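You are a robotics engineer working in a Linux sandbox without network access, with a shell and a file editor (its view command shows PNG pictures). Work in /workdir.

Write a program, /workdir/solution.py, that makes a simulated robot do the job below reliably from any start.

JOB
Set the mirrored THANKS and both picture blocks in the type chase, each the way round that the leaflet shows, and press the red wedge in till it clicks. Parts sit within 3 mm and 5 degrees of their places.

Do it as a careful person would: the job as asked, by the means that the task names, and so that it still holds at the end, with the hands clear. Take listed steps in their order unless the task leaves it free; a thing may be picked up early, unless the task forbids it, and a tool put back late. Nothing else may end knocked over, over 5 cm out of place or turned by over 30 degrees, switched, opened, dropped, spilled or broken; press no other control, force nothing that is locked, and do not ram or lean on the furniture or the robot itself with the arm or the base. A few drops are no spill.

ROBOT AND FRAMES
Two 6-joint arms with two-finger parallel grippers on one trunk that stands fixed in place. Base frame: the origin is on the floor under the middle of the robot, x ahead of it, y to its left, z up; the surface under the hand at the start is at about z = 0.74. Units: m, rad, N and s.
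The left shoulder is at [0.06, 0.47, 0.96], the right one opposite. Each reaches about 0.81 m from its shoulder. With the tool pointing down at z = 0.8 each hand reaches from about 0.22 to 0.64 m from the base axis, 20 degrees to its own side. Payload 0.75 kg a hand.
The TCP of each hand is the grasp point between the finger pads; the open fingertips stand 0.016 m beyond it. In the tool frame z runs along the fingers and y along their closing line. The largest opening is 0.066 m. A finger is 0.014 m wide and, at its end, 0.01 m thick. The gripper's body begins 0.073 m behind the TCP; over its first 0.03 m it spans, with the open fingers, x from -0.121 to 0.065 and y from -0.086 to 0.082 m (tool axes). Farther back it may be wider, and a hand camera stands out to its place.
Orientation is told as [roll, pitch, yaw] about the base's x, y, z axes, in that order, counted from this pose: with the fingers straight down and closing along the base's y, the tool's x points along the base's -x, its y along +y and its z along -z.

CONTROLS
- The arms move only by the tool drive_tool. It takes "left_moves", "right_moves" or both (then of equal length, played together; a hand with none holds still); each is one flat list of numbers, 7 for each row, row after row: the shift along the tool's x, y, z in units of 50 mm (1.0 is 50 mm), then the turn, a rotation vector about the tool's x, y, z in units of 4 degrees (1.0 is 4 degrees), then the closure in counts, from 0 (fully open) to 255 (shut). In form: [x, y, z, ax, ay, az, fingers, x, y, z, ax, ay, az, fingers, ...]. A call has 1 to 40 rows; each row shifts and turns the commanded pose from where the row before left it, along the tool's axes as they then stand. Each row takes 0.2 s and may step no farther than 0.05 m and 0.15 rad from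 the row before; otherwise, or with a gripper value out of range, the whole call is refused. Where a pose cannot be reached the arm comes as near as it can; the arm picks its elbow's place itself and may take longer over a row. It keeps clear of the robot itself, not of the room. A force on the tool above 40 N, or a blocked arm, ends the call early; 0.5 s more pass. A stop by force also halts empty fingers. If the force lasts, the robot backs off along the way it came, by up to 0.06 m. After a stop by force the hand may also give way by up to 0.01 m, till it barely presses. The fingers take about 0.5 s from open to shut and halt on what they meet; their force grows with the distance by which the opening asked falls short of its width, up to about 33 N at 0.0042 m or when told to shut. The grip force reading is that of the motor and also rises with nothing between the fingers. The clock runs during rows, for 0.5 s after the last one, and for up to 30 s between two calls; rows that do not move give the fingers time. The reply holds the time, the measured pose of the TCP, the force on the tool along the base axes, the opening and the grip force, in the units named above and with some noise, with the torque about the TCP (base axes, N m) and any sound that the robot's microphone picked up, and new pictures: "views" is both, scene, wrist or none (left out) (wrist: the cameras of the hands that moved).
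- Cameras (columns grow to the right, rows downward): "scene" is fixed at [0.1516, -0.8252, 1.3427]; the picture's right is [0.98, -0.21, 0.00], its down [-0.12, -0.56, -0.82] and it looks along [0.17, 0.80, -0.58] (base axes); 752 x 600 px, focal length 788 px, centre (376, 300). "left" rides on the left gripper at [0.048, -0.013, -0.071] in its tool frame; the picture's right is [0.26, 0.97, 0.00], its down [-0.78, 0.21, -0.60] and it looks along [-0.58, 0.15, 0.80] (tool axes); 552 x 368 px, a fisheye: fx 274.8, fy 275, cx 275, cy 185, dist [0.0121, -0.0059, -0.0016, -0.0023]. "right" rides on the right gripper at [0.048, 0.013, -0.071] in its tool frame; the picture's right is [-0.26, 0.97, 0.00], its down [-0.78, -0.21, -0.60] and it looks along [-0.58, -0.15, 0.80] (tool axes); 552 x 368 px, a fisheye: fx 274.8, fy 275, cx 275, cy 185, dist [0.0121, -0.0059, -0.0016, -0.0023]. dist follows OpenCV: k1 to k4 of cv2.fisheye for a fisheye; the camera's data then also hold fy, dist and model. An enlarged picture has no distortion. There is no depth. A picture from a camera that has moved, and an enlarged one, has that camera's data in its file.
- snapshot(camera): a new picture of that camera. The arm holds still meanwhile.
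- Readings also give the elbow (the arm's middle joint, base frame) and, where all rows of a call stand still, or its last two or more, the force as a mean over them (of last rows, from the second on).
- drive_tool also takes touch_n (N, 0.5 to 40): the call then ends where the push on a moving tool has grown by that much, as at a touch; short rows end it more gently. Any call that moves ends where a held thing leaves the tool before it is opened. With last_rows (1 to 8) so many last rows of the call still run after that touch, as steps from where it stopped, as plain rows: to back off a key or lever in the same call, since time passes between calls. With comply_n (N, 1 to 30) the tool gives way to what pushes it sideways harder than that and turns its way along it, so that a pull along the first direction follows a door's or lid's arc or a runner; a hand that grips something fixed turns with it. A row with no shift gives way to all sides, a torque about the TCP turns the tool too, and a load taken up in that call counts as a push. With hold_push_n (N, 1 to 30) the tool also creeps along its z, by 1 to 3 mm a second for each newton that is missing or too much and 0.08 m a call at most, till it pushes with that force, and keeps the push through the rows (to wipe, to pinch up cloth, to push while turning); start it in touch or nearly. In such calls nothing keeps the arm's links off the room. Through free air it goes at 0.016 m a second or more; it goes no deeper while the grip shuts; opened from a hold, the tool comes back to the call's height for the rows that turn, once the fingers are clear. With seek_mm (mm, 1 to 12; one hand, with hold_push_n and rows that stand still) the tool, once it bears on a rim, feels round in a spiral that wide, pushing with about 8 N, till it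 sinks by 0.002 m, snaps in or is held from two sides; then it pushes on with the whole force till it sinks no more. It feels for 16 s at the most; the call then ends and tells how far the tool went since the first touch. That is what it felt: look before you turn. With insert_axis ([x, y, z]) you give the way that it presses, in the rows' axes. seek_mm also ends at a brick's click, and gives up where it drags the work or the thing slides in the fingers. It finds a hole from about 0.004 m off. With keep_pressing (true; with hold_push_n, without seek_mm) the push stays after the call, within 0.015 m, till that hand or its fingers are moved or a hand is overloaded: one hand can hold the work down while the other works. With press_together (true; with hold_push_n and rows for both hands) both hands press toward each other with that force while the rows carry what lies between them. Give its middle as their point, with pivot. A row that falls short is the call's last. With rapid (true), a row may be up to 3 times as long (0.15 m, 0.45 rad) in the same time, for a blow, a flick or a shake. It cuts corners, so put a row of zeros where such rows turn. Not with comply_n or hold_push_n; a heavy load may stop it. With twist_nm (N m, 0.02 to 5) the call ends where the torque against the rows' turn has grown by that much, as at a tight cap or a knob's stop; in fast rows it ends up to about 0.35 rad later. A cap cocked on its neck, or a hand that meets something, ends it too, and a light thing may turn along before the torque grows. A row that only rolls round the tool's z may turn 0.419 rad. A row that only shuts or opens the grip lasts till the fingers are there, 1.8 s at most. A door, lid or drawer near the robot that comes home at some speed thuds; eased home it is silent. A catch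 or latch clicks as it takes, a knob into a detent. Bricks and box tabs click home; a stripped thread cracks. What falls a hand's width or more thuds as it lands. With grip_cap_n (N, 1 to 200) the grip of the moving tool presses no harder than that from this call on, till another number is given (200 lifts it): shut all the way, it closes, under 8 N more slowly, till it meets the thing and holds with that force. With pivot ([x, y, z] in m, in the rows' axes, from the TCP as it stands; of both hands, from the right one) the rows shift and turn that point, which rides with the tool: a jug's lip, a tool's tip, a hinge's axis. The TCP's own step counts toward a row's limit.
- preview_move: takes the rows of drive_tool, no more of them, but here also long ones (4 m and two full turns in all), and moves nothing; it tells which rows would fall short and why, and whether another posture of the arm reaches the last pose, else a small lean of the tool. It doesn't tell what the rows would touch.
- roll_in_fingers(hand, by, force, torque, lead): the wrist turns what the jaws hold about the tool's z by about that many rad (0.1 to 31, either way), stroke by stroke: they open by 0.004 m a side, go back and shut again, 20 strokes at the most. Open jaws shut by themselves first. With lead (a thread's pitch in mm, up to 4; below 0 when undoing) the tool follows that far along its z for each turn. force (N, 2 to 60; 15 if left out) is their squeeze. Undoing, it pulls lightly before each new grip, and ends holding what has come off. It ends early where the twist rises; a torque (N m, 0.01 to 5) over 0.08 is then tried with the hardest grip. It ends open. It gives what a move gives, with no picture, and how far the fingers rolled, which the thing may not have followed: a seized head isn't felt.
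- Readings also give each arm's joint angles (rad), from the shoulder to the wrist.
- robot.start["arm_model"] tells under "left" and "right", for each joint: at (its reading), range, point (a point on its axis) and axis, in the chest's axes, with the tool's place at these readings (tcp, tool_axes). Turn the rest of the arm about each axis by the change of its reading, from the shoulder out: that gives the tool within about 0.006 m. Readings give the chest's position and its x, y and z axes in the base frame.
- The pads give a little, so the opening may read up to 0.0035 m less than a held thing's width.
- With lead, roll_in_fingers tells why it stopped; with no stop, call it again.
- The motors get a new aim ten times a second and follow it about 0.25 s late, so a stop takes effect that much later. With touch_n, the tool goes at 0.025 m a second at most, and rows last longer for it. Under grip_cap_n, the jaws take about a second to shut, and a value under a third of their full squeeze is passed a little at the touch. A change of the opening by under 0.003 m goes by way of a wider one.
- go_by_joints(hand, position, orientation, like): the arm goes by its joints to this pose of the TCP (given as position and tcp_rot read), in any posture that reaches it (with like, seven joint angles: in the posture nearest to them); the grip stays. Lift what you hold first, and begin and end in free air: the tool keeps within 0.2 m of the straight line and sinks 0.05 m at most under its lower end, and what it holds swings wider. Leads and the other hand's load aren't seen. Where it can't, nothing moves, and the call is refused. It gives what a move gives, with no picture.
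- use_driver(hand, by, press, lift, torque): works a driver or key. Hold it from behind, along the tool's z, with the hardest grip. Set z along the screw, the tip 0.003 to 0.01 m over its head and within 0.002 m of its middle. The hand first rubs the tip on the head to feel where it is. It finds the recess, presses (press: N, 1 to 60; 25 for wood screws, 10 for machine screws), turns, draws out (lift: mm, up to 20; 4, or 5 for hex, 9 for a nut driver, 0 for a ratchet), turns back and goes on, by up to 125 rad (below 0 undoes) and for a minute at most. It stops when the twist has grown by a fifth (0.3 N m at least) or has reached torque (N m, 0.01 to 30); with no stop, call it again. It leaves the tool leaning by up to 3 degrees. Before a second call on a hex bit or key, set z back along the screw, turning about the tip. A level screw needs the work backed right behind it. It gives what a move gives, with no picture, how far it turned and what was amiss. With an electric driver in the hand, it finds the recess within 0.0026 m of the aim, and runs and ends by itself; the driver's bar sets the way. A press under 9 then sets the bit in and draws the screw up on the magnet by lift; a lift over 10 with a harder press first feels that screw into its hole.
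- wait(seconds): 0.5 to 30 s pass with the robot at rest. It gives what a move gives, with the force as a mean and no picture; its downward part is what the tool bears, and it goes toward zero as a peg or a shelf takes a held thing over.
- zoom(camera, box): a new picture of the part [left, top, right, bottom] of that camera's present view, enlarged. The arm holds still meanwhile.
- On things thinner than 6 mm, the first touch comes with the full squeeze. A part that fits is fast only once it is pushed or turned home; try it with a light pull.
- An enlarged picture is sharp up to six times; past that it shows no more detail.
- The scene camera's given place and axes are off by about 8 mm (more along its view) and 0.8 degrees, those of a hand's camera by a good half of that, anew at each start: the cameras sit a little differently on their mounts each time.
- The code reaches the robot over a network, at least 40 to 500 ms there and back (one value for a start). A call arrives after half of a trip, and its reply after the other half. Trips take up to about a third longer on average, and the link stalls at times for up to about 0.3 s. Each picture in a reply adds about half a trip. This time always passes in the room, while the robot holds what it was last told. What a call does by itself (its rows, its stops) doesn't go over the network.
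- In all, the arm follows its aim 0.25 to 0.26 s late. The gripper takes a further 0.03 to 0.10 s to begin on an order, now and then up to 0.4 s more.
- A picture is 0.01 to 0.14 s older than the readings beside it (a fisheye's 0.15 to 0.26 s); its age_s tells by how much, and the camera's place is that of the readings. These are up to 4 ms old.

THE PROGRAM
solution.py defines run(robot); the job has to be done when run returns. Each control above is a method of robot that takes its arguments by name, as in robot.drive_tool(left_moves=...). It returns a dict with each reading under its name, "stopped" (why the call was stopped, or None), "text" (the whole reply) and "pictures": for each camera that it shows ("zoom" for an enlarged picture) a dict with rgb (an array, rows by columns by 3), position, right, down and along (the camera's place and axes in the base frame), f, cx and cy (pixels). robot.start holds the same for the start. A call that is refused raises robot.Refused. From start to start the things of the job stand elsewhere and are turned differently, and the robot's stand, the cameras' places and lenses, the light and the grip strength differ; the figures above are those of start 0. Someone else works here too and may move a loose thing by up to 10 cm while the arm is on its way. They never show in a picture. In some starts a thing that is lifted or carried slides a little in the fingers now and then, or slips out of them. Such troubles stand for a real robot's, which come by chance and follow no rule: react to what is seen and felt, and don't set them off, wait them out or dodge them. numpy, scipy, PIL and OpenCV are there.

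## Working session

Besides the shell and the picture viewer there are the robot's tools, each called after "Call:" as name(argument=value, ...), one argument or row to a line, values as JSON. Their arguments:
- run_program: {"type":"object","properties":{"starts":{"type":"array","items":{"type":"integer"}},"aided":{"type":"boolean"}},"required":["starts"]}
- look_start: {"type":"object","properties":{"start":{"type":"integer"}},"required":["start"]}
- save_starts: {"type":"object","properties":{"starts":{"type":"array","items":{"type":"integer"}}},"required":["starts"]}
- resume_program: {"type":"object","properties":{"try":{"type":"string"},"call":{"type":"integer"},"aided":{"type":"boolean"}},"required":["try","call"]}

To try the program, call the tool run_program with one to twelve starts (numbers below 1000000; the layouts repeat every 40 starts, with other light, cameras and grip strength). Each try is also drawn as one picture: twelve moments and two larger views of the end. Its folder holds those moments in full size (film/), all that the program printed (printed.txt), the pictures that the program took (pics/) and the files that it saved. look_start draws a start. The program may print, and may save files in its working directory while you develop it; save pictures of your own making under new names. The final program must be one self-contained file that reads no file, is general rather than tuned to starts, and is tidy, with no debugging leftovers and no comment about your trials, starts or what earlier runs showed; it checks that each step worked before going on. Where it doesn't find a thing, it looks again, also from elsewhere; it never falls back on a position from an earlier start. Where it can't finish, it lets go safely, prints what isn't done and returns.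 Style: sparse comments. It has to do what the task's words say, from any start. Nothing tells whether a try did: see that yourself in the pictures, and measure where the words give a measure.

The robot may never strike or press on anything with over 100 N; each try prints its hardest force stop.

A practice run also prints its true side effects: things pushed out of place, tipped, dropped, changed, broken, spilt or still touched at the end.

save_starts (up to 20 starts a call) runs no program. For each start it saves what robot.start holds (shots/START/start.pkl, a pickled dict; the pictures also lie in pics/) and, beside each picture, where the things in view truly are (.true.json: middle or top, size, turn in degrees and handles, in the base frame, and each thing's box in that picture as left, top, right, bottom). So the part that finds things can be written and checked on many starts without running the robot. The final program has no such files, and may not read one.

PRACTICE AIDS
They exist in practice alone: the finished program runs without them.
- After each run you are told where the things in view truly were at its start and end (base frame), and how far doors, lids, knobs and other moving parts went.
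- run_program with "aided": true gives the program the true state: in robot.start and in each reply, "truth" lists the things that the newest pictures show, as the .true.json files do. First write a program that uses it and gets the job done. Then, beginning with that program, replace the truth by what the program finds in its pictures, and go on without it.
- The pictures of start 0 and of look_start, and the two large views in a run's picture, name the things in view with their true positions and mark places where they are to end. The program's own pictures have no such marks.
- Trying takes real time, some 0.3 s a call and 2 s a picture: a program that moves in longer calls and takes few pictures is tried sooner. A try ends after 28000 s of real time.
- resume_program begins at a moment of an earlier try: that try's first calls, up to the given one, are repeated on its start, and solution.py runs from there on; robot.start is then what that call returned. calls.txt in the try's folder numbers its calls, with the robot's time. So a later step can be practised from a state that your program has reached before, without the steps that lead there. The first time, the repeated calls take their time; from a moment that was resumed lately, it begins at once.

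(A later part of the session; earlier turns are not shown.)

```bash
cd /workdir; cat dev/src/a_geometry.py dev/src/c_arm.py
```

```text
"""Sets the mirrored THANKS, the two picture blocks and the red wedge in the type chase.

Lengths are in mm, angles in rad, poses are 4 x 4 matrices. The frame of a part or of the
chase has its origin in the middle of the underside; a part is the right way round when its
axes are those of the chase.
"""
import itertools
import re
from collections import Counter, defaultdict, namedtuple
from contextlib import suppress
from functools import lru_cache

import cv2
import numpy as np
from numpy.linalg import inv, norm
from scipy.ndimage import distance_transform_edt, gaussian_filter, map_coordinates
from scipy.optimize import least_squares
from scipy.signal import fftconvolve
from scipy.spatial import ConvexHull
from scipy.spatial.transform import Rotation

DEG = np.pi / 180
TABLE_Z = 740.0
TIP = 16.0
CHASE_SIZE = (175.0, 115.9, 15.0)
FLOOR_Z = 6.0
POCKETS = {'row': (-71.4, 71.45, -41.5, -10.35), 'fern': (-71.4, 9.48, 10.4, 43.6),
           'daisy': (20.27, 71.45, 10.4, 43.6)}
LETTERS = 'SKNAHT'
WOOD_Z, GLYPH_Z = 20.3, 23.0
SIZES = {'S': (20.5, 30, WOOD_Z), 'K': (22.5, 30, WOOD_Z), 'N': (21.8, 30, WOOD_Z),
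         'A': (24.0, 30, WOOD_Z), 'H': (21.2, 30, WOOD_Z), 'T': (19.8, 30, WOOD_Z),
         'fern': (80.0, 32, WOOD_Z), 'daisy': (50.0, 32, WOOD_Z), 'wedge': (12.0, 30, 20.7)}
WEDGE_FOOT, WEDGE_KNEE = 5.0, 7.4

# Outlines of the raised faces, x,y in 0.1 mm; a semicolon begins a hole.
GLYPHS = {
    'S': '-20,125 -39,119 -64,103 -75,86 -82,69 -82,49 -29,49 -21,68 -9,76 5,76 20,70 25,60 22,47 '
         '13,41 -52,22 -74,3 -85,-23 -88,-49 -84,-70 -76,-91 -51,-116 -12,-126 38,-121 68,-104 '
         '85,-74 88,-39 33,-39 30,-59 22,-66 11,-70 -16,-67 -25,-62 -28,-53 -21,-42 -3,-34 '
         '38,-24 57,-14 75,4 86,38 84,72 67,103 36,122 13,125',
    'K': '-95,125 -33,21 -97,-125 -30,-125 9,-35 40,-68 40,-125 97,-125 97,125 40,125 40,23 -24,125',
    'N': '-94,125 -94,-125 -40,-125 39,-3 39,-125 94,-125 94,125 40,125 -39,3 -39,125',
    'A': '36,125 -36,125 -105,-125 -43,-125 -33,-90 34,-90 43,-125 105,-125; 1,52 21,-35 -20,-35',
    'H': '-91,125 -91,-125 -33,-125 -33,-30 33,-30 33,-125 91,-125 91,125 33,125 33,34 -33,34 -33,125',
    'T': '-84,125 -84,63 -27,63 -27,-125 27,-125 27,63 84,63 84,125',
    'fern': '-375,-36 -348,-83 -323,-108 -301,-100 -287,-62 -261,-109 -228,-145 -206,-107 -201,-76 '
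            '-164,-129 -147,-123 -133,-83 -106,-117 -91,-123 -67,-77 -34,-112 -8,-65 24,-100 52,-59 '
            '80,-80 102,-44 134,-70 160,-38 187,-51 208,-27 233,-37 253,-20 274,-26 294,-11 '
            '314,-19 376,5 329,27 311,22 296,38 271,30 253,49 227,38 207,63 179,47 161,75 140,66 '
            '129,49 107,89 80,78 68,111 57,122 35,107 17,81 3,123 -7,134 -28,117 -51,77 -64,112 '
            '-78,123 -101,108 -109,86 -118,120 -142,146 -182,81 -194,124 -214,142 -234,118 '
            '-257,70 -290,105 -308,98 -340,47 -345,2',
    'daisy': '219,28 186,42 199,66 197,82 178,84 142,71 140,109 126,130 105,116 84,133 64,102 '
             '43,108 35,98 35,72 43,46 -4,49 -39,31 -56,15 -45,2 -107,6 -60,36 -26,84 -16,109 '
             '-55,101 -90,83 -126,43 -140,12 -217,23 -220,14 -112,-9 16,-16 -6,-40 -16,-67 -1,-75 '
             '29,-73 23,-113 35,-134 64,-112 82,-122 97,-109 118,-123 138,-86 174,-100 181,-79 '
             '173,-52 210,-36 193,-7 214,13'}

TABLE, GREEN, STEEL, WOOD = (100, 132, 170), (62, 88, 76), (205, 200, 195), (215, 178, 122)
METAL, RED, BLACK, GLARE = (92, 92, 88), (195, 62, 52), (42, 42, 43), (245, 245, 245)


class Trouble(Exception):
    """A step went wrong, and the scene has to be looked at anew."""


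class Blocked(Trouble):
    """An arm could not go where it was sent."""


# ---------------------------------------------------------------- poses

def shift(x=0.0, y=0.0, z=0.0):
    steps = np.stack(np.broadcast_arrays(x, y, z), -1)
    pose = np.zeros(steps.shape[:-1] + (4, 4)) + np.eye(4)
    pose[..., :3, 3] = steps
    return pose


def turn(x=0.0, y=0.0, z=0.0):
    vectors = np.stack(np.broadcast_arrays(x, y, z), -1)
    pose = np.zeros(vectors.shape[:-1] + (4, 4)) + np.eye(4)
    pose[..., :3, :3] = Rotation.from_rotvec(vectors.reshape(-1, 3)).as_matrix().reshape(vectors.shape + (3,))
    return pose


def nudge(step):
    return shift(*step[:3]) @ turn(*step[3:])


def offset(pose):
    return np.r_[pose[:3, 3], Rotation.from_matrix(pose[:3, :3]).as_rotvec()]


def blend(first, second, share):
    return first @ nudge(offset(inv(first) @ second) * share)


def flat(x, y, yaw=0.0):
    return shift(x, y, TABLE_Z) @ turn(z=yaw)


def yaw_of(pose):
    return np.arctan2(pose[1, 0] - pose[0, 1], pose[0, 0] + pose[1, 1])


def levelled(pose):
    return flat(pose[0, 3], pose[1, 3], yaw_of(pose))


def apply(pose, points):
    if np.ndim(points) == 1:
        return apply(pose, [points])[..., 0, :]
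    return np.asarray(points, float) @ np.swapaxes(pose[..., :3, :3], -1, -2) + pose[..., None, :3, 3]


def unit(vectors):
    return vectors / (norm(vectors, axis=-1, keepdims=True) + 1e-12)


def box(x0, x1, y0, y1, z0, z1):
    return np.array(list(itertools.product((x0, x1), (y0, y1), (z0, z1))), float)


def grid(xs, ys, z):
    return np.stack(np.broadcast_arrays(xs[:, None], ys, z), -1)


UPRIGHT, DOWN = np.eye(4), turn(y=np.pi)
# Turns that lay a part on each of its faces.
FACES = turn(np.array([0, 0, 0, 90, -90, 180]) * DEG, np.array([0, 90, -90, 0, 0, 0]) * DEG)


# ---------------------------------------------------------------- shapes

class Shape:
    """Coloured convex solids, perhaps with a raised glyph, and points along all their edges."""

    def __init__(self, solids, glyph=None, spacing=1.5, lowest=-np.inf):
        self.solids, self.glyph, edges = [], None, []
        for corners, colour in solids:
            hull = ConvexHull(corners)
            self.solids.append((np.unique(hull.equations.round(5), axis=0), np.array(colour, float)))
            for i, j in itertools.combinations(range(len(hull.simplices)), 2):
                shared = sorted(set(hull.simplices[i]) & set(hull.simplices[j]))
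                if len(shared) == 2 and hull.equations[i, :3] @ hull.equations[j, :3] < 0.99:
                    edges.append(corners[shared])
        if glyph:
            rings = [np.array([p.split(',') for p in ring.split()], np.int32) for ring in glyph.split(';')]
            self.glyph = np.zeros((400, 900), np.uint8)
            cv2.fillPoly(self.glyph, [ring + (450, 200) for ring in rings], 1)
            for ring, z in itertools.product(rings, (WOOD_Z, GLYPH_Z)):
                ring = np.c_[ring / 10, np.full(len(ring), z)]
                edges += list(np.stack([ring, np.roll(ring, 1, axis=0)], 1))
        points, tangents = [], []
        for a, b in edges:
            count = max(1, int(norm(b - a) / spacing))
            points += [a + (b - a) * (k + 0.5) / count for k in range(count)]
            tangents += [unit(b - a)] * count
        keep = np.array(points)[:, 2] > lowest
        self.points, self.tangents = np.array(points)[keep], np.array(tangents)[keep]
        corners = np.concatenate([corners for corners, _ in solids] + edges)
        self.corners = corners[ConvexHull(corners).vertices]
        self.bounds = corners.min(0), corners.max(0)

    def cast(self, eye, rays, up):
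        """Distance and colour at which rays from the eye meet the shape."""
        depth, colours = np.full(len(rays), np.inf), np.zeros((len(rays), 3))
        for planes, colour in self.solids:
            slope = rays @ planes[:, :3].T + 1e-12
            reach = -(planes[:, :3] @ eye + planes[:, 3]) / slope
            entries = np.where(slope < 0, reach, -np.inf)
            entry = entries.max(1)
            hit = (entry > 0) & (entry < depth) & (entry < np.where(slope > 0, reach, np.inf).min(1))
            light = np.where(planes[:, :3] @ up > 0.6, 1.0, 0.5)
            depth[hit], colours[hit] = entry[hit], light[entries[hit].argmax(1), None] * colour
        if self.glyph is not None:
            for z in np.linspace(GLYPH_Z, WOOD_Z + 0.02, 6):
                reach = (z - eye[2]) / (rays[:, 2] + 1e-12)
                cell = np.clip((eye[:2] + reach[:, None] * rays[:, :2]) * 10 + (450.5, 200.5), 0, (899, 399))
                hit = self.glyph[cell[:, 1].astype(int), cell[:, 0].astype(int)] > 0
                hit &= (reach > 0) & (reach < depth)
                depth[hit], colours[hit] = reach[hit], np.multiply(METAL, 1.0 if z == GLYPH_Z else 0.6)
        return depth, colours


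def part_shape(name):
    x, y, z = np.multiply(SIZES[name], (0.5, 0.5, 1))
    if name == 'wedge':
        foot = box(-WEDGE_FOOT / 2, WEDGE_FOOT / 2, -y, y, 0, 0)[::2]
        return Shape([(np.r_[box(-x, x, -y, y, WEDGE_KNEE, z), foot], RED)], spacing=0.8)
    return Shape([(box(-x, x, -y, y, 0, z), WOOD)], GLYPHS[name])


def chase_shape():
    x, y, z = np.multiply(CHASE_SIZE, (0.5, 0.5, 1))
    row, fern, daisy = POCKETS.values()
    bars = [(-x, x, -y, row[2]), (-x, x, row[3], fern[2]), (-x, x, fern[3], y),
            (-x, row[0], -y, y), (row[1], x, -y, y), (fern[1], daisy[0], row[3], y)]
    solids = [(box(*bar, 0 if k != 1 else 1, z), GREEN) for k, bar in enumerate(bars)]
    solids += [(box(*pocket, FLOOR_Z - 0.1, FLOOR_Z), STEEL) for pocket in POCKETS.values()]
    return Shape(solids, spacing=3.0)


def finger_corners(side, opening):
    """One finger's end in the tool's frame."""
    return np.array([(x, side * (opening / 2 + y), TIP - s) for s in (0, 75)
                     for x in (5 + 0.19 * s, -5 - 0.376 * s) for y in (0.106 * s, 1.7 + 0.457 * s)])


def middle_of(name, pose):
    return apply(pose, np.mean(SHAPES[name].bounds, axis=0))


def stances(name, turns=FACES):
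    """The part turned in these ways, and standing with its middle over the origin."""
    return shift(*-middle_of(name, turns)[:, :2].T, -apply(turns, SHAPES[name].corners)[..., 2].min(1)) @ turns


def lies(name):
    """The ways a part may lie, likeliest first: face up, so but leaning on something, and both on other faces."""
    angles = np.arcsin(np.minimum(GLYPH_Z / (abs(FACES[:, :2, :3]) @ SIZES[name]), 0.5))
    leaning = turn(angles[:, 1:] * (1, -1, 0, 0), angles[:, :1] * (0, 0, 1, -1)) @ FACES[:, None]
    return [stances(name, turns) for turns in (FACES[:1], leaning[0], FACES[1:], np.concatenate(leaning[1:]))]


def resting(name, pose):
    """The nearest pose in which the part lies flat on the table."""
    stance = max(stances(name), key=lambda stance: stance[2, :3] @ pose[2, :3])
    return flat(*middle_of(name, pose)[:2], yaw_of(pose @ inv(stance))) @ stance


def spun(name, pose, angle):
    """A pose turned about the vertical through the thing's middle."""
    middle = shift(*middle_of(name, pose))
    return middle @ turn(z=angle) @ inv(middle) @ pose


def squared(name, pose):
    """The nearest pose in which the part doesn't lean."""
    level = resting(name, pose)
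    return shift(*middle_of(name, pose) - middle_of(name, level)) @ level


SHAPES = {name: part_shape(name) for name in SIZES}
SHAPES['chase'] = chase_shape()
SHAPES['tips'] = Shape([(finger_corners(side, 66.1), BLACK) for side in (1, -1)], spacing=0.7, lowest=TIP - 22)
SHAPES.update({side: Shape([(finger_corners(side, 0), BLACK)], spacing=20) for side in (1, -1)})


# ---------------------------------------------------------------- one arm

LOWEST = np.array([-3.0, -1.75, 0.45, -3.0, 0.25, -2.98])
HIGHEST = np.array([3.0, 1.19, 2.9, 3.0, 2.15, 2.98])
DEAD_BAND = np.array([5.5, 12.0, 5.8, 1.6, 1.4, 4.2]) / 1000
TRIM_LIMIT = np.array([8, 12, 15, 15, 20, 15]) / 1000
COMPLIANCE, WEIGHT = np.array([12.5, 3.6, 3.6, 3.6, 3.6, 3.6]) * 1e-6, 10.3
TIPS_ON_TCP = shift(x=2.5)
SHOULDER, ELBOW = np.array([60.0, 470.0, 960.0]), (59.55, 300.0)
FOREARM, HAND = 300.0, 199.7


def reading(reply, hand):
    pose = shift(*np.multiply(reply[hand + '_position'], 1000))
    pose[:3, :3] = Rotation.from_euler('xyz', reply[hand + '_tcp_rot']).as_matrix()
    return pose @ DOWN


def told_camera(picture):
    pose = shift(*np.multiply(picture['position'], 1000))
    pose[:3, :3] = Rotation.from_matrix(np.transpose([picture[k] for k in ('right', 'down', 'along')])).as_matrix()
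    return pose


def closure_for(opening):
    return float(np.clip(255 * (1 - opening / 66.1), 0, 255))


class Arm:
    """An arm with what has been learnt of its joints' offsets and of its camera's seat."""

    def __init__(self, robot, hand, sounds):
        self.robot, self.hand, self.sounds = robot, hand, sounds
        self.side = 1 if hand == 'right' else -1
        self.shoulder = SHOULDER * (1, -self.side, 1)
        self.lens = robot.start['pictures'][hand]
        self.told_mount = inv(reading(robot.start, hand)) @ told_camera(self.lens)
        self.mount = inv(TIPS_ON_TCP) @ self.told_mount
        self.errors, self.reading_bias = np.zeros(12), np.eye(4)
        self.heading, self.trim = np.zeros(6), np.zeros(6)
        self.closure, self.parked = 0.0, False
        self.load, self.held = None, None
        self.read(robot.start)
        self.guess_aim()

    def forward(self, q):
        s, q = self.side, np.moveaxis(q, -1, 0)
        return (shift(*self.shoulder) @ turn(z=s * q[0]) @ turn(y=q[1]) @ shift(ELBOW[0], 0, ELBOW[1])
                @ turn(y=q[2]) @ shift(z=FOREARM) @ turn(z=s * q[3]) @ turn(y=q[4]) @ turn(z=s * q[5])
                @ shift(z=HAND))

    def inverse(self, pose):
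        x, y, z = np.moveaxis(apply(pose, (0, 0, -HAND)) - self.shoulder, -1, 0)
        upper, crook, s = np.hypot(*ELBOW), np.arctan2(*ELBOW), self.side
        bend = np.arccos(np.clip((x * x + y * y + z * z - upper ** 2 - FOREARM ** 2) / (2 * upper * FOREARM), -1, 1))
        swing = np.arctan2(y, x)
        lift = np.arctan2(np.hypot(x, y), z) - np.arctan2(FOREARM * np.sin(bend), upper + FOREARM * np.cos(bend))
        rest = turn(y=-lift - bend) @ turn(z=-swing) @ pose
        return np.stack([s * swing, lift - crook, bend + crook, s * np.arctan2(rest[..., 1, 2], rest[..., 0, 2]),
                         np.arccos(np.clip(rest[..., 2, 2], -1, 1)),
                         s * np.arctan2(rest[..., 2, 1], -rest[..., 2, 0])], -1)

    def tool_at(self, q):
        return shift(*self.errors[9:]) @ self.forward(q + self.errors[:6]) @ TIPS_ON_TCP

    def camera_at(self, q):
        return self.tool_at(q) @ shift(z=TIP) @ turn(*self.errors[6:9]) @ shift(z=-TIP) @ self.mount

    def joints_for(self, tool):
        return self.inverse(shift(*-self.errors[9:]) @ tool @ inv(TIPS_ON_TCP)) - self.errors[:6]

    def margin(self, q):
        """How far the nearest joint is from the end of its useful range."""
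        return np.minimum(q - LOWEST, HIGHEST - q).min(-1)

    def jacobian(self, q, point=(0, 0, 0)):
        places = apply(self.tool_at(q + 1e-5 * np.eye(7, 6)), point)
        return (places[:6] - places[6]).T / 1e-5

    @property
    def tool(self):
        return self.tool_at(self.q)

    @property
    def part(self):
        return self.tool @ self.held

    def read(self, reply):
        self.q = self.inverse(reading(reply, self.hand) @ self.reading_bias)
        self.opening = reply[self.hand + '_grip_width'] * 1000
        self.reply = reply

    def guess_aim(self):
        """At the start and after a stop, the commanded pose is only known from the arm's sag."""
        self.aim, self.adrift = self.q + COMPLIANCE * WEIGHT * self.jacobian(self.q)[2], True

    def call(self, control, **arguments):
        try:
            reply = getattr(self.robot, control)(**arguments)
        except self.robot.Refused as refusal:
            self.adrift = True
            raise Trouble(f'{control} was refused: {refusal}')
        self.sounds += re.findall('snap|click|pop', str(reply.get('heard')))
        return reply

    def play(self, aims, closure=None, rest=1, **options):
        """Sends the commanded pose through these joint angles."""
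        self.closure = self.closure if closure is None else closure
        rows, last, ahead = [], self.aim, list(aims)[::-1]
        while ahead:
            step = offset(inv(self.forward(last)) @ self.forward(ahead[-1]))
            if norm(step[:3]) > 40 or max(norm(step[3:]), *abs(ahead[-1] - last)) > 0.14:
                ahead.append((last + ahead[-1]) / 2)
            else:
                last = ahead.pop()
                rows.append(([*step[:3] / 50, *step[3:] / (4 * DEG), self.closure], last))
        rows += [([0] * 6 + [self.closure], last)] * rest
        for first in range(0, len(rows), 40):
            batch = rows[first:first + 40]
            moves = [float(value) for row, _ in batch for value in row]
            self.read(self.call('drive_tool', **{self.hand + '_moves': moves}, **options))
            self.aim = batch[-1][1]
            if self.reply['stopped'] or 'out of reach' in self.reply['text']:
                self.guess_aim()
                if 'left the tool' in str(self.reply['stopped']):
                    raise Trouble(f'the {self.load or "load"} slipped out of the fingers')
                raise Blocked(f'the {self.hand} arm was held up')

    def follow(self, path, push=0.0, drag=(0, 0), **options):
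        """Takes the joints along a path, allowing for their sag and friction; push (down) and drag (level) in N."""
        aims, last, force = [], self.q, np.array([*drag, WEIGHT - push])
        for q in path:
            self.heading = np.clip(self.heading + (q - last) / 5e-4, -1, 1)
            aims.append(q + COMPLIANCE * (force @ self.jacobian(q)) + self.heading * DEAD_BAND + self.trim)
            last = q
        self.play(aims, **options)
        if not push:
            self.trim = np.clip(self.trim + 0.4 * (last - self.q), -TRIM_LIMIT, TRIM_LIMIT)

    def go(self, goal, step=4.0, **options):
        """Takes the hand straight to a pose, by this many mm a row."""
        tool = self.tool
        count = int(norm(goal[:3, 3] - tool[:3, 3]) / step) + 1
        self.follow(self.joints_for(np.array([blend(tool, goal, (k + 1) / count) for k in range(count)])), **options)

    def reach(self, goal, **options):
        """Goes to a pose in free air, and tries again as long as it is well off."""
        for _ in range(3):
            miss = offset(shift(z=-TIP) @ inv(goal) @ self.tool @ shift(z=TIP))
            if norm(miss[:3]) > 2.2 or norm(miss[3:]) > 0.04:
                self.go(goal, **options)

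    def relax(self):
        """Takes the strain off the joints, so that the hand doesn't spring aside when it lets go."""
        self.heading, self.trim = np.zeros(6), np.zeros(6)
        self.follow([self.q], push=1.0)

    def glide(self, start, end):
        """Joint angles that take the hand straight from one posture to another."""
        first, last = self.forward(start), self.forward(end)
        count = int(max(norm(last[:3, 3] - first[:3, 3]) / 25, abs(end - start).max() / 0.1)) + 1
        shares = np.linspace(0, 1, count + 1)[1:]
        poses = first + shares[:, None, None] * (last - first)
        poses[:, :3, 2] = unit(poses[:, :3, 2])
        path = self.inverse(poses)
        path[:, 5] = start[5] + shares * (end[5] - start[5])
        return path

    def take_over(self):
        """A short move by the joints, up and from full stretch also inward, that makes the commanded pose known."""
        here = reading(self.reply, self.hand)
        poses = shift(*np.outer(unit((self.shoulder - here[:3, 3])[:2]), (0, 20, 50)), 15) @ here
        for pose in poses[self.inverse(poses)[:, 2] > LOWEST[2]]:
            with suppress(Trouble):
                self.read(self.call('go_by_joints', hand=self.hand, position=(pose[:3, 3] / 1000).tolist(),
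                                    orientation=Rotation.from_matrix((pose @ DOWN)[:3, :3]).as_euler('xyz').tolist(),
                                    like=self.reply[self.hand + '_joint angles']))
                self.aim, self.adrift = self.inverse(pose), bool(self.reply['stopped'])
                break

    def open_to(self, opening):
        self.play([], closure=closure_for(opening), rest=3)

    def zoom_on(self, point, half):
        """An enlarged picture that reaches this far to each side of a point."""
        return self.zoom(point + box(-half, half, -half, half, 0, 0) @ self.camera_at(self.q)[:3, :3].T)

    def zoom(self, points):
        """An enlarged picture that covers these points as far as the camera sees them."""
        local = apply(inv(self.camera_at(self.q)), points)
        angle = np.arctan2(norm(local[:, :2], axis=1), local[:, 2])
        radius = angle * np.polyval([*self.lens['dist'][::-1], 1], angle ** 2) * self.lens['f']
        pixels = unit(local[:, :2]) * radius[:, None] + (self.lens['cx'], self.lens['cy'])
        size = np.array(self.lens['rgb'].shape[1::-1])
        low, high = np.clip(pixels.min(0), 0, size), np.clip(pixels.max(0), 0, size)
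        extent = np.clip(0.92 * (high - low), 92, size)
        low = np.clip((low + high - extent) / 2, 0, size - extent)
        picture = self.call('zoom', camera=self.hand, box=[int(v) for v in (*low, *(low + extent))])['pictures']['zoom']
        pose = told_camera(picture) @ inv(self.told_mount)
        self.reading_bias = blend(self.reading_bias, inv(reading(self.reply, self.hand)) @ pose, 0.1)
        self.q = self.inverse(pose)
        return View(picture, self.camera_at(self.q), self, self.q)

    def fingertips(self):
        """Where the open fingers show, against where the camera's seat has them."""
        view = self.zoom(apply(self.tool, box(-12, 14, -45, 45, 5, TIP + 4)))
        view.camera = self.mount
        ray = unit((0, 0, TIP) - view.eye)
        return best_fit(view.fit('tips', shift(*ray * depth), (8, 8, 8, 0.01, 0.01, 0.01), reach=10, anchor=np.eye(4))
                        for depth in range(-18, 19, 3))


def calibrate(sightings, chase):
    """Fits the arms' errors, and the chase's pose, to (arm, joints, chase as its camera saw it)."""
    arms = list(dict.fromkeys(arm for arm, _, _ in sightings))
    doubt = np.array([0.01, 0.01, 0.015, 0.04, 0.04, 0.05, 0.008, 0.008, 0.008, 3, 3, 3])

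    def misses(values):
        pose, found = flat(*values[:3]), []
        for arm, errors in zip(arms, values[4:].reshape(-1, 12)):
            arm.errors = errors + np.r_[np.zeros(11), values[3]]
            found.append(errors / doubt)
        for arm, q, seen in sightings:
            miss = offset(inv(pose) @ arm.camera_at(q) @ seen) / (0.6, 0.6, 0.8, 0.003, 0.003, 0.002)
            found.append(miss / (1 + miss @ miss / 25) ** 0.4)
        return np.concatenate(found + [values[3:4] / 20])

    start = np.r_[chase[:2, 3], yaw_of(chase), 0, np.zeros(12 * len(arms))]
    values = least_squares(misses, start, x_scale=np.r_[10, 10, 0.03, 5, np.tile(doubt, len(arms))]).x
    misses(values)
    return flat(*values[:3])
```

```bash
cd /workdir; cat dev/src/d_room.py dev/src/f_planning.py
```

```text
# ---------------------------------------------------------------- the room

CELL, TALLEST, LEAFLET_LEAN = 5.0, 270.0, 22 * DEG
STAND_FRONT, STAND_HEIGHT = 175.0, 95.0
CELLS = grid(np.arange(100, 900, CELL), np.arange(-750, 750, CELL), TABLE_Z)
# Balls (x, y, z, radius) in the tool's frame that cover the fingers, then the hand and its cameras.
FINGER_BALLS = np.array([(0, 24, 8, 8), (0, -24, 8, 8), (-3, 32, -20, 17), (-3, -32, -20, 17)], float)
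HAND_BALLS = np.array([(x, side * y, z, radius) for side in (1, -1) for x, y, z, radius in (
    (-5, 42, -54, 22), (-12, 72, -84, 15), (12, 72, -84, 15), (0, 38, -88, 28), (52, 13, -76, 15),
    (-96, 8, -112, 28))] + [(-55, 0, -122, 18), (0, 0, -120, 40), (0, 0, -165, 42), (0, 0, -200, 50)], float)


def look_up(table, points):
    places = np.moveaxis((points - CELLS[0, 0]) / CELL, -1, 0)[:table.ndim]
    return map_coordinates(table, places.reshape(table.ndim, -1), order=1, mode='nearest').reshape(places.shape[1:])


def distance_to(things, points):
    """How far points are from the nearest of these things, each taken as a box; below 0 inside."""
    least = np.full(points.shape[:-1], 500.0)
    for name, pose in things.items():
        low, high = SHAPES[name].bounds
        beyond = abs(apply(inv(pose), points) - (low + high) / 2) - (high - low) / 2
        least = np.minimum(least, norm(np.maximum(beyond, 0), axis=-1) + np.minimum(beyond.max(-1), 0))
    return least


def footprint(name, poses):
    """Points all over the ground that an upright thing covers, at half the chase's height."""
    low, high = SHAPES[name].bounds
    xs, ys = (np.linspace(a, b, int((b - a) / 7) + 2) for a, b in zip(low[:2], high[:2]))
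    return apply(poses, grid(xs, ys, CHASE_SIZE[2] / 2).reshape(-1, 3))


def gap(name, poses, things):
    return distance_to(things, footprint(name, poses)).min(-1)


def opened(mask, radius):
    """The part of a mask that discs of this radius can fill."""
    return mask & (distance_transform_edt(distance_transform_edt(mask) <= radius) <= radius + 0.5)


def spots(views, known):
    """Middle and radius of each small unknown thing on the table or the chase, also close to a large one."""
    layout = shift(*CELLS[0, 0]) @ shift(z=14), CELL / 2, np.multiply(CELLS.shape[:2], 2)
    parts = {name: pose for name, pose in known.items() if name != 'chase'}
    masks = [view.blue() | view.silhouettes(parts, 3) | view.silhouettes(known, 3) & ~view.warm() for view in views]
    free = np.sum([view.warp(mask, *layout) for view, mask in zip(views, masks)], axis=0)
    seen = np.sum([view.warp(np.ones(view.rgb.shape[:2], np.uint8), *layout) for view in views], axis=0)
    other = free <= 0.35 * seen
    count, labels = cv2.connectedComponents(opened(other & ~opened(other, 12), 1.5).astype(np.uint8))
    for label in range(1, count):
        points = np.argwhere((labels == label) & (seen > 0)) * CELL / 2 + CELLS[0, 0, :2]
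        if len(points) > 30:
            centre, radius = cv2.minEnclosingCircle(points.astype(np.float32))
            if radius < 80 and abs(centre[1]) < 560:
                yield np.array(centre), radius


def leaflet_feet(ends):
    """Middle, normal and length of the long straight rows of points at which the leaning leaflets end the table."""
    ends = ends[np.argsort(ends[:, 1])]
    while len(ends):
        runs = []
        for angle in np.arange(-30, 30) * DEG:
            outward = np.array([np.cos(angle), np.sin(angle)])
            for level in np.unique((ends @ outward / 3).round()) * 3:
                near = np.flatnonzero(abs(ends @ outward - level) < 6)
                run = max(np.split(near, np.flatnonzero(np.diff(ends[near, 1]) > 45) + 1), key=len)
                runs.append((len(run) - np.std(ends[run] @ outward), run, outward))
        _, run, outward = max(runs, key=lambda entry: entry[0])
        if len(run) * CELL < 200:
            return
        middle = (ends[run[0]] + ends[run[-1]]) / 2
        yield middle + outward * np.mean((ends[run] - middle) @ outward), outward, 2 * norm(ends[run[0]] - middle)
        ends = np.delete(ends, run, axis=0)


class Room:
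    """Where the table is free, and how high whatever else stands on it may be."""

    def __init__(self):
        self.unreached = []
        self.set(np.full(CELLS.shape[:2], TALLEST), np.zeros(CELLS.shape[:2], bool))

    def set(self, heights, table):
        self.heights, self.inland = heights, distance_transform_edt(table) * CELL
        levels = np.arange(0, TALLEST + 130, CELL, np.float32)
        beside = np.square([CELL * cv2.distanceTransform(np.uint8(heights <= z), cv2.DIST_L2, 0) for z in levels])
        self.space = np.sqrt(np.dstack([(beside + (levels[:, None, None] - z) ** 2).min(0) for z in levels])) - CELL / 2

    def carve(self, views, things):
        """Space is free wherever a camera saw the table, or a thing of the job, through it."""
        heights = np.full(CELLS.shape[:2], TALLEST)
        for view in views:
            free = view.blue() | view.silhouettes(things, 6)
            for z in np.arange(0, TALLEST, 10):
                seen = view.warp(free, shift(*CELLS[0, 0]) @ shift(z=z), CELL, heights.shape) > 0
                heights[seen] = np.minimum(heights[seen], z)
        table = heights == 0
        hull = cv2.convexHull(np.argwhere(table)[:, ::-1].astype(np.int32))
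        depth = cv2.fillConvexPoly(np.zeros(table.shape, np.uint8), hull, 1).cumsum(0)
        heights[(depth <= 3) & (depth[-1] > 20)] = 0
        heights[CELLS[..., 0] < STAND_FRONT] = STAND_HEIGHT
        heights[norm(abs(CELLS[..., :2]) - SHOULDER[:2], axis=-1) < 90] = TALLEST
        beyond = np.pad(table, ((0, 8), (0, 0)))
        ends = table & ~np.any([beyond[k:k + len(table)] for k in range(1, 9)], axis=0)
        wall = CELLS[int(np.percentile(ends.argmax(0), 93)), 0, 0]
        for foot, outward, span in leaflet_feet(CELLS[ends & (CELLS[..., 0] < wall - 60), :2]):
            behind = (CELLS[..., :2] - foot) @ outward
            within = (behind > 0) & (abs((CELLS[..., :2] - foot) @ (-outward[1], outward[0])) < span / 2 + CELL)
            heights[within] = np.minimum(behind[within] / np.tan(LEAFLET_LEAN), TALLEST)
        heights[CELLS[..., 0] > wall] = np.inf
        self.set(heights, table)

    def clearance(self, tools):
        """The least distance from the hand to anything that isn't part of the job."""
        balls = np.r_[FINGER_BALLS, HAND_BALLS]
        centres = apply(tools, balls[:, :3])
        above = (centres[..., 2] - balls[:, 3] - TABLE_Z - GLYPH_Z)[..., len(FINGER_BALLS):]
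        return np.minimum((look_up(self.space, centres) - balls[:, 3]).min(-1), above.min(-1))

    def barred(self, tools):
        """Whether the hand would be about where it once failed to get."""
        gaps = [norm(apply(tools - tool, HAND_BALLS[:, :3]), axis=-1).max(-1) for tool in self.unreached]
        return np.any(np.less(gaps, 50), axis=0)


# ---------------------------------------------------------------- planning

ORDER = [*LETTERS, 'fern', 'daisy', 'wedge']
HOVER, ALLOWANCE = 36.0, 11.0
TILTS = np.array([-55, -45, -35, -25, -12, 0, 10, 18, 26, 33, 39, 44]) * DEG
SKEWS = np.r_[0, np.outer((18, 22, 27, 33, 42), (-1, 1)).ravel()] * DEG
RELAY_COST = 1.2
# Places (x, y, width) at which the chase can be gripped.
BARS = ((-20, -49.7, 16.5), (-10, 0, 20.8), (-10, 50.8, 14.4), (45, 50.8, 14.4))

Grasp = namedtuple('Grasp', 'arm pose width quarter tilt')
Move = namedtuple('Move', 'cost name grasp twist to')


def pinch(x, y, z, quarter, tilt):
    """The tool's pose in a thing's frame, with the fingertips' lower corners at this point."""
    return shift(x, y, z + 5 * abs(np.sin(tilt))) @ turn(z=quarter * 90 * DEG) @ DOWN @ turn(y=tilt) @ shift(z=-TIP)


def grip_point(name, quarter, tilt):
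    """Parts of the row are held off their middles where the fingers would catch on the letter before them."""
    if name == 'wedge':
        return (3.0, 0, 6.5, 0)[quarter] * (abs(tilt) < 0.65), 0, 13.0
    return np.clip(11 * tilt, 0, 4.5) * (name in LETTERS and quarter == 2), 0, 11.5


def seat(name):
    """Where a part belongs in the chase."""
    x0, x1, y0, y1 = POCKETS.get(name, POCKETS['row'])
    if name in POCKETS:
        x = (x0 + x1) / 2
    elif name == 'wedge':
        x = x1 - SIZES[name][0] / 2 - 0.5
    else:
        x = x0 + sum(SIZES[letter][0] for letter in LETTERS[:LETTERS.index(name)]) + SIZES[name][0] / 2
    return shift(x, (y0 + y1) / 2, FLOOR_Z)


def ways_round(name):
    """The turns that leave a part looking the same."""
    return np.array([0, np.pi] if name in ('N', 'wedge') else [0])


def opening_for(grasp, twist):
    """How wide the fingers must be to pass a thing that they are to twist into the grasp."""
    closing = grasp.pose[:3, 1]
    square = min(abs(closing @ twist[:3, :3] @ closing), 1)
    return min((grasp.width + 20 * np.sqrt(1 - square ** 2)) / square + ALLOWANCE, 66)


def finger_points(opening):
    ends = np.array([finger_corners(side, opening) for side in (1, -1)]).reshape(2, 2, 4, 3)
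    rings = np.concatenate([ends[:, 0] + (ends[:, 1] - ends[:, 0]) * s / 75 for s in (0, 6, 12, 18, 26, 36)])
    return np.concatenate([rings, (rings[:, :2] + rings[:, 2:]) / 2], axis=1).reshape(-1, 3)


class Planner(Scout):
    """Chooses hands and grasps, and where to set a part down when no one grasp will do."""

    def __init__(self, robot):
        super().__init__(robot)
        self.setbacks, self.mishaps, self.stopovers, self.pulls = defaultdict(Counter), Counter(), [], 0

    def grasps(self, name):
        return [Grasp(arm, pinch(*grip_point(name, quarter, tilt), quarter, tilt), width, quarter, tilt)
                for quarter, width in enumerate(SIZES[name][1::-1] * 2) if width < 55
                for arm in self.arms for tilt in TILTS]

    def grasps_all_round(self, name):
        """Grasps for turning a part over: along each of its axes, from any side, and of no use at its seat."""
        low, high = SHAPES[name].bounds
        axes = turn(np.array([0, 0, 0, 0, 90, -90]) * DEG, 0, np.array([0, 90, 180, 270, 0, 0]) * DEG)
        widths = abs(axes[:, :3, 1]) @ (high - low - (0, 0, 1))
        tilts = np.add.outer((0, 90, 180, 270), (0, 20, 37, 53, 70)).ravel() * DEG
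        axes = shift(*(low + high) / 2) @ axes
        return [Grasp(arm, axes[k] @ turn(y=tilt) @ shift(z=1 - TIP), widths[k], 5 + 2 * k, tilt)
                for k in np.flatnonzero(widths < 55) for arm in self.arms for tilt in tilts]

    def strain(self, grasps, poses):
        """How awkward each grasp is with the thing at each pose, for the joints and for the room."""
        costs = np.full((len(grasps), len(poses)), np.inf)
        for row, grasp in zip(costs, grasps):
            heights = poses[:, 2] @ grasp.pose
            tips = heights @ (0, 0, TIP, 1) - 5 * abs(heights[:, 0])
            fit = np.flatnonzero((heights[:, 2] < -0.5) & (abs(heights[:, 1]) < 0.6) & (tips > TABLE_Z + 1))
            if len(fit):
                tools = shift(z=[[0], [HOVER]]) @ poses[fit] @ grasp.pose
                margin = grasp.arm.margin(grasp.arm.joints_for(tools)).min(0)
                fit, tools, margin = fit[margin > 0.05], tools[:, margin > 0.05], margin[margin > 0.05]
                clearance = self.room.clearance(tools).min(0)
                cost = 0.6 * np.maximum(1.25 - margin / 0.2, 0) ** 2 + np.maximum(1 - clearance / 18, 0) ** 2
                cost += 0.4 * (np.arcsin(heights[fit, 0]) / 0.6 - 0.15) ** 2
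                row[fit] = np.where(clearance > -10, cost + 3 * self.room.barred(tools[1]), np.inf)
        return costs

    def pick_costs(self, name, grasps, twists):
        """What it costs to take a thing by each grasp, if the closing fingers have to twist it so."""
        poses, others = self.things[name] @ twists, self.others(name)
        costs = self.strain(grasps, poses)
        for row, grasp in zip(costs, grasps):
            for k in np.flatnonzero(row < np.inf):
                tool = poses[k] @ grasp.pose
                points = apply(tool, finger_points(opening_for(grasp, twists[k])))
                hand = distance_to(others, apply(tool, HAND_BALLS[:, :3])) - HAND_BALLS[:, 3]
                room = min(distance_to(others, points).min(), hand.min())
                row[k] += 2 * max(1 - room / 4, 0) ** 2 + 0.4 * self.setbacks[name][grasp.arm, grasp.quarter] ** 2
                if points[:, 2].min() < TABLE_Z + 0.5 or name == 'chase' and room < 0:
                    row[k] = np.inf
        return costs

    def seat_costs(self, name, grasps, chases):
        costs = self.strain(grasps, chases @ seat(name))
        unfit = np.array([grasp.quarter % 2 == 1 or grasp.tilt < -15 * DEG for grasp in grasps])
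        for row, grasp in zip(costs, grasps):
            row += (grasp.tilt > 35 * DEG) + 0.3 * self.mishaps[name, grasp.arm, grasp.quarter, grasp.tilt]
        if name not in POCKETS:
            overhang = np.array([grasp.tilt * (grasp.quarter - 1) for grasp in grasps])
            costs += (2 if name == 'wedge' else 0.5) * np.maximum(overhang - 0.2, 0)[:, None]
        return np.where(unfit[:, None], np.inf, 1.5 * costs)

    def free_places(self, name, avoid, turns):
        """Poses on the table with room round them for a part and the fingers, and what each costs."""
        cells = CELLS[::7, ::7].reshape(-1, 3)
        room = np.minimum(distance_to(avoid, cells + (0, 0, 8)), look_up(self.room.inland, cells))
        room = np.minimum(room, distance_to(self.others(name), cells + (0, 0, 8)))
        room -= norm(SIZES[name][:2]) / 2
        keep = (room > 10) & (abs(cells[:, 1]) < 330) & (cells[:, 0] < 600)
        frames = flat(cells[keep, :1], cells[keep, 1:2], np.arange(12) * 30 * DEG).reshape(-1, 1, 4, 4)
        poses = (frames @ stances(name, turns)).reshape(-1, 4, 4)
        crowding = np.maximum(1 - room[keep] / 30, 0) + abs(cells[keep, 1]) / 2000
        crowding += sum(norm(cells[keep, :2] - place, axis=1) < 40 for part, place in self.stopovers if part == name)
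        return poses, np.repeat(crowding, 12 * len(turns)) + 1 - poses[:, 2, 2]

    def plan(self, name, avoid=None):
        """The first move of the best way to a part's seat; with a place to avoid, a move out of that."""
        pose = self.things[name]
        upright = pose[2, 2] > 0.93
        grasps = self.grasps(name) + ([] if upright else self.grasps_all_round(name))
        twists = inv(pose) @ np.array([*spun(name, squared(name, pose), SKEWS), *[pose] * (not upright)])
        twisting = np.tile([15 * norm(offset(twist)[3:]) ** 2 for twist in twists], (len(grasps), 1))
        # Fingers that close nearly along a diagonal jam on its corners instead of turning the part.
        diagonals = np.arctan([[np.prod(SIZES[name][:2]) / grasp.width ** 2] for grasp in grasps])
        twisting[:, :len(SKEWS)] += np.maximum(abs(SKEWS) - diagonals + 14 * DEG, 0) / DEG
        twists = (twists @ turn(z=ways_round(name))[:, None]).reshape(-1, 4, 4)
        picks = self.pick_costs(name, grasps, twists) + np.tile(twisting, len(ways_round(name)))
        twists, picks = twists[picks.argmin(1)], picks.min(1)
        seats = self.seat_costs(name, grasps, (avoid or self.things)['chase'][None])[:, 0]
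        best = (picks + seats).argmin()
        move = Move(np.inf if avoid else picks[best] + seats[best], name, grasps[best], twists[best], None)
        extra = RELAY_COST * (2 if name == 'wedge' else 1)
        places, crowding = self.free_places(name, avoid or {}, FACES[:1] if upright else FACES)
        if len(places) and move.cost > extra + seats.min():
            costs, onward = self.strain(grasps, places), seats
            for _ in range(3):
                rest = (costs + onward[:, None]).min(0) + crowding + extra
                onward = np.minimum(seats, (costs + rest).min(1))
            totals = picks[:, None] + costs + rest + norm((places - pose)[:, :2, 3], axis=1) / 2000
            best, place = np.unravel_index(totals.argmin(), totals.shape)
            if totals.min() < move.cost:
                move = Move(totals.min(), name, grasps[best], twists[best], places[place])
        return move

    def plan_pull(self, names, home):
        """A move that brings the chase's empty seats within easy reach, and the parts in its way; or None."""
        chase = self.things['chase']
        steps = grid(np.arange(-132, 45, 11.0), np.arange(-132, 133, 11.0), 0).reshape(-1, 3)
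        steps = steps[np.argsort(norm(steps, axis=1))]
        chases = shift(*steps.T) @ chase

        def trouble(poses):
            return sum(np.minimum(self.seat_costs(name, self.grasps(name), poses).min(0), 30) for name in names)

        staying = trouble(chases[:1])[0]
        if staying < 0.3 * len(names) + 1 or self.pulls == 4:
            return None, []
        grasps = [Grasp(arm, pinch(x, y, FLOOR_Z + 3, quarter, tilt), width, quarter, tilt) for x, y, width in BARS
                  for arm in self.arms for quarter in (0, 2) for tilt in TILTS]
        pulls = self.pick_costs('chase', grasps, UPRIGHT[None]) + self.strain(grasps, chases) / 3
        pulls += abs(np.cross([chase[:3, :3] @ apply(grasp.pose, (0, 0, TIP)) for grasp in grasps],
                              steps[:, None])[..., 2].T) / 3000
        astray = norm((chases - home)[:, :2, 3], axis=1)
        totals = trouble(chases) + pulls.min(0) / 2 + 1 + astray / 100 + 4 * (astray > 45)
        totals[look_up(self.room.inland, footprint('chase', chases)).min(-1) < 4] = np.inf
        swept = shift(*(steps.T[..., None] * (0.33, 0.66, 1))) @ chase
        blocking = {name: gap('chase', swept, {name: self.things[name]}).min(-1) < 4
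                    for name in names if name in self.things}
        totals += RELAY_COST * sum(blocking.values())
        best = totals.argmin()
        if best == 0 or totals[best] > staying:
            return None, []
        move = Move(totals[best], 'chase', grasps[pulls[:, best].argmin()], UPRIGHT, chases[best])
        return move, [name for name, blocks in blocking.items() if blocks[best]]
```

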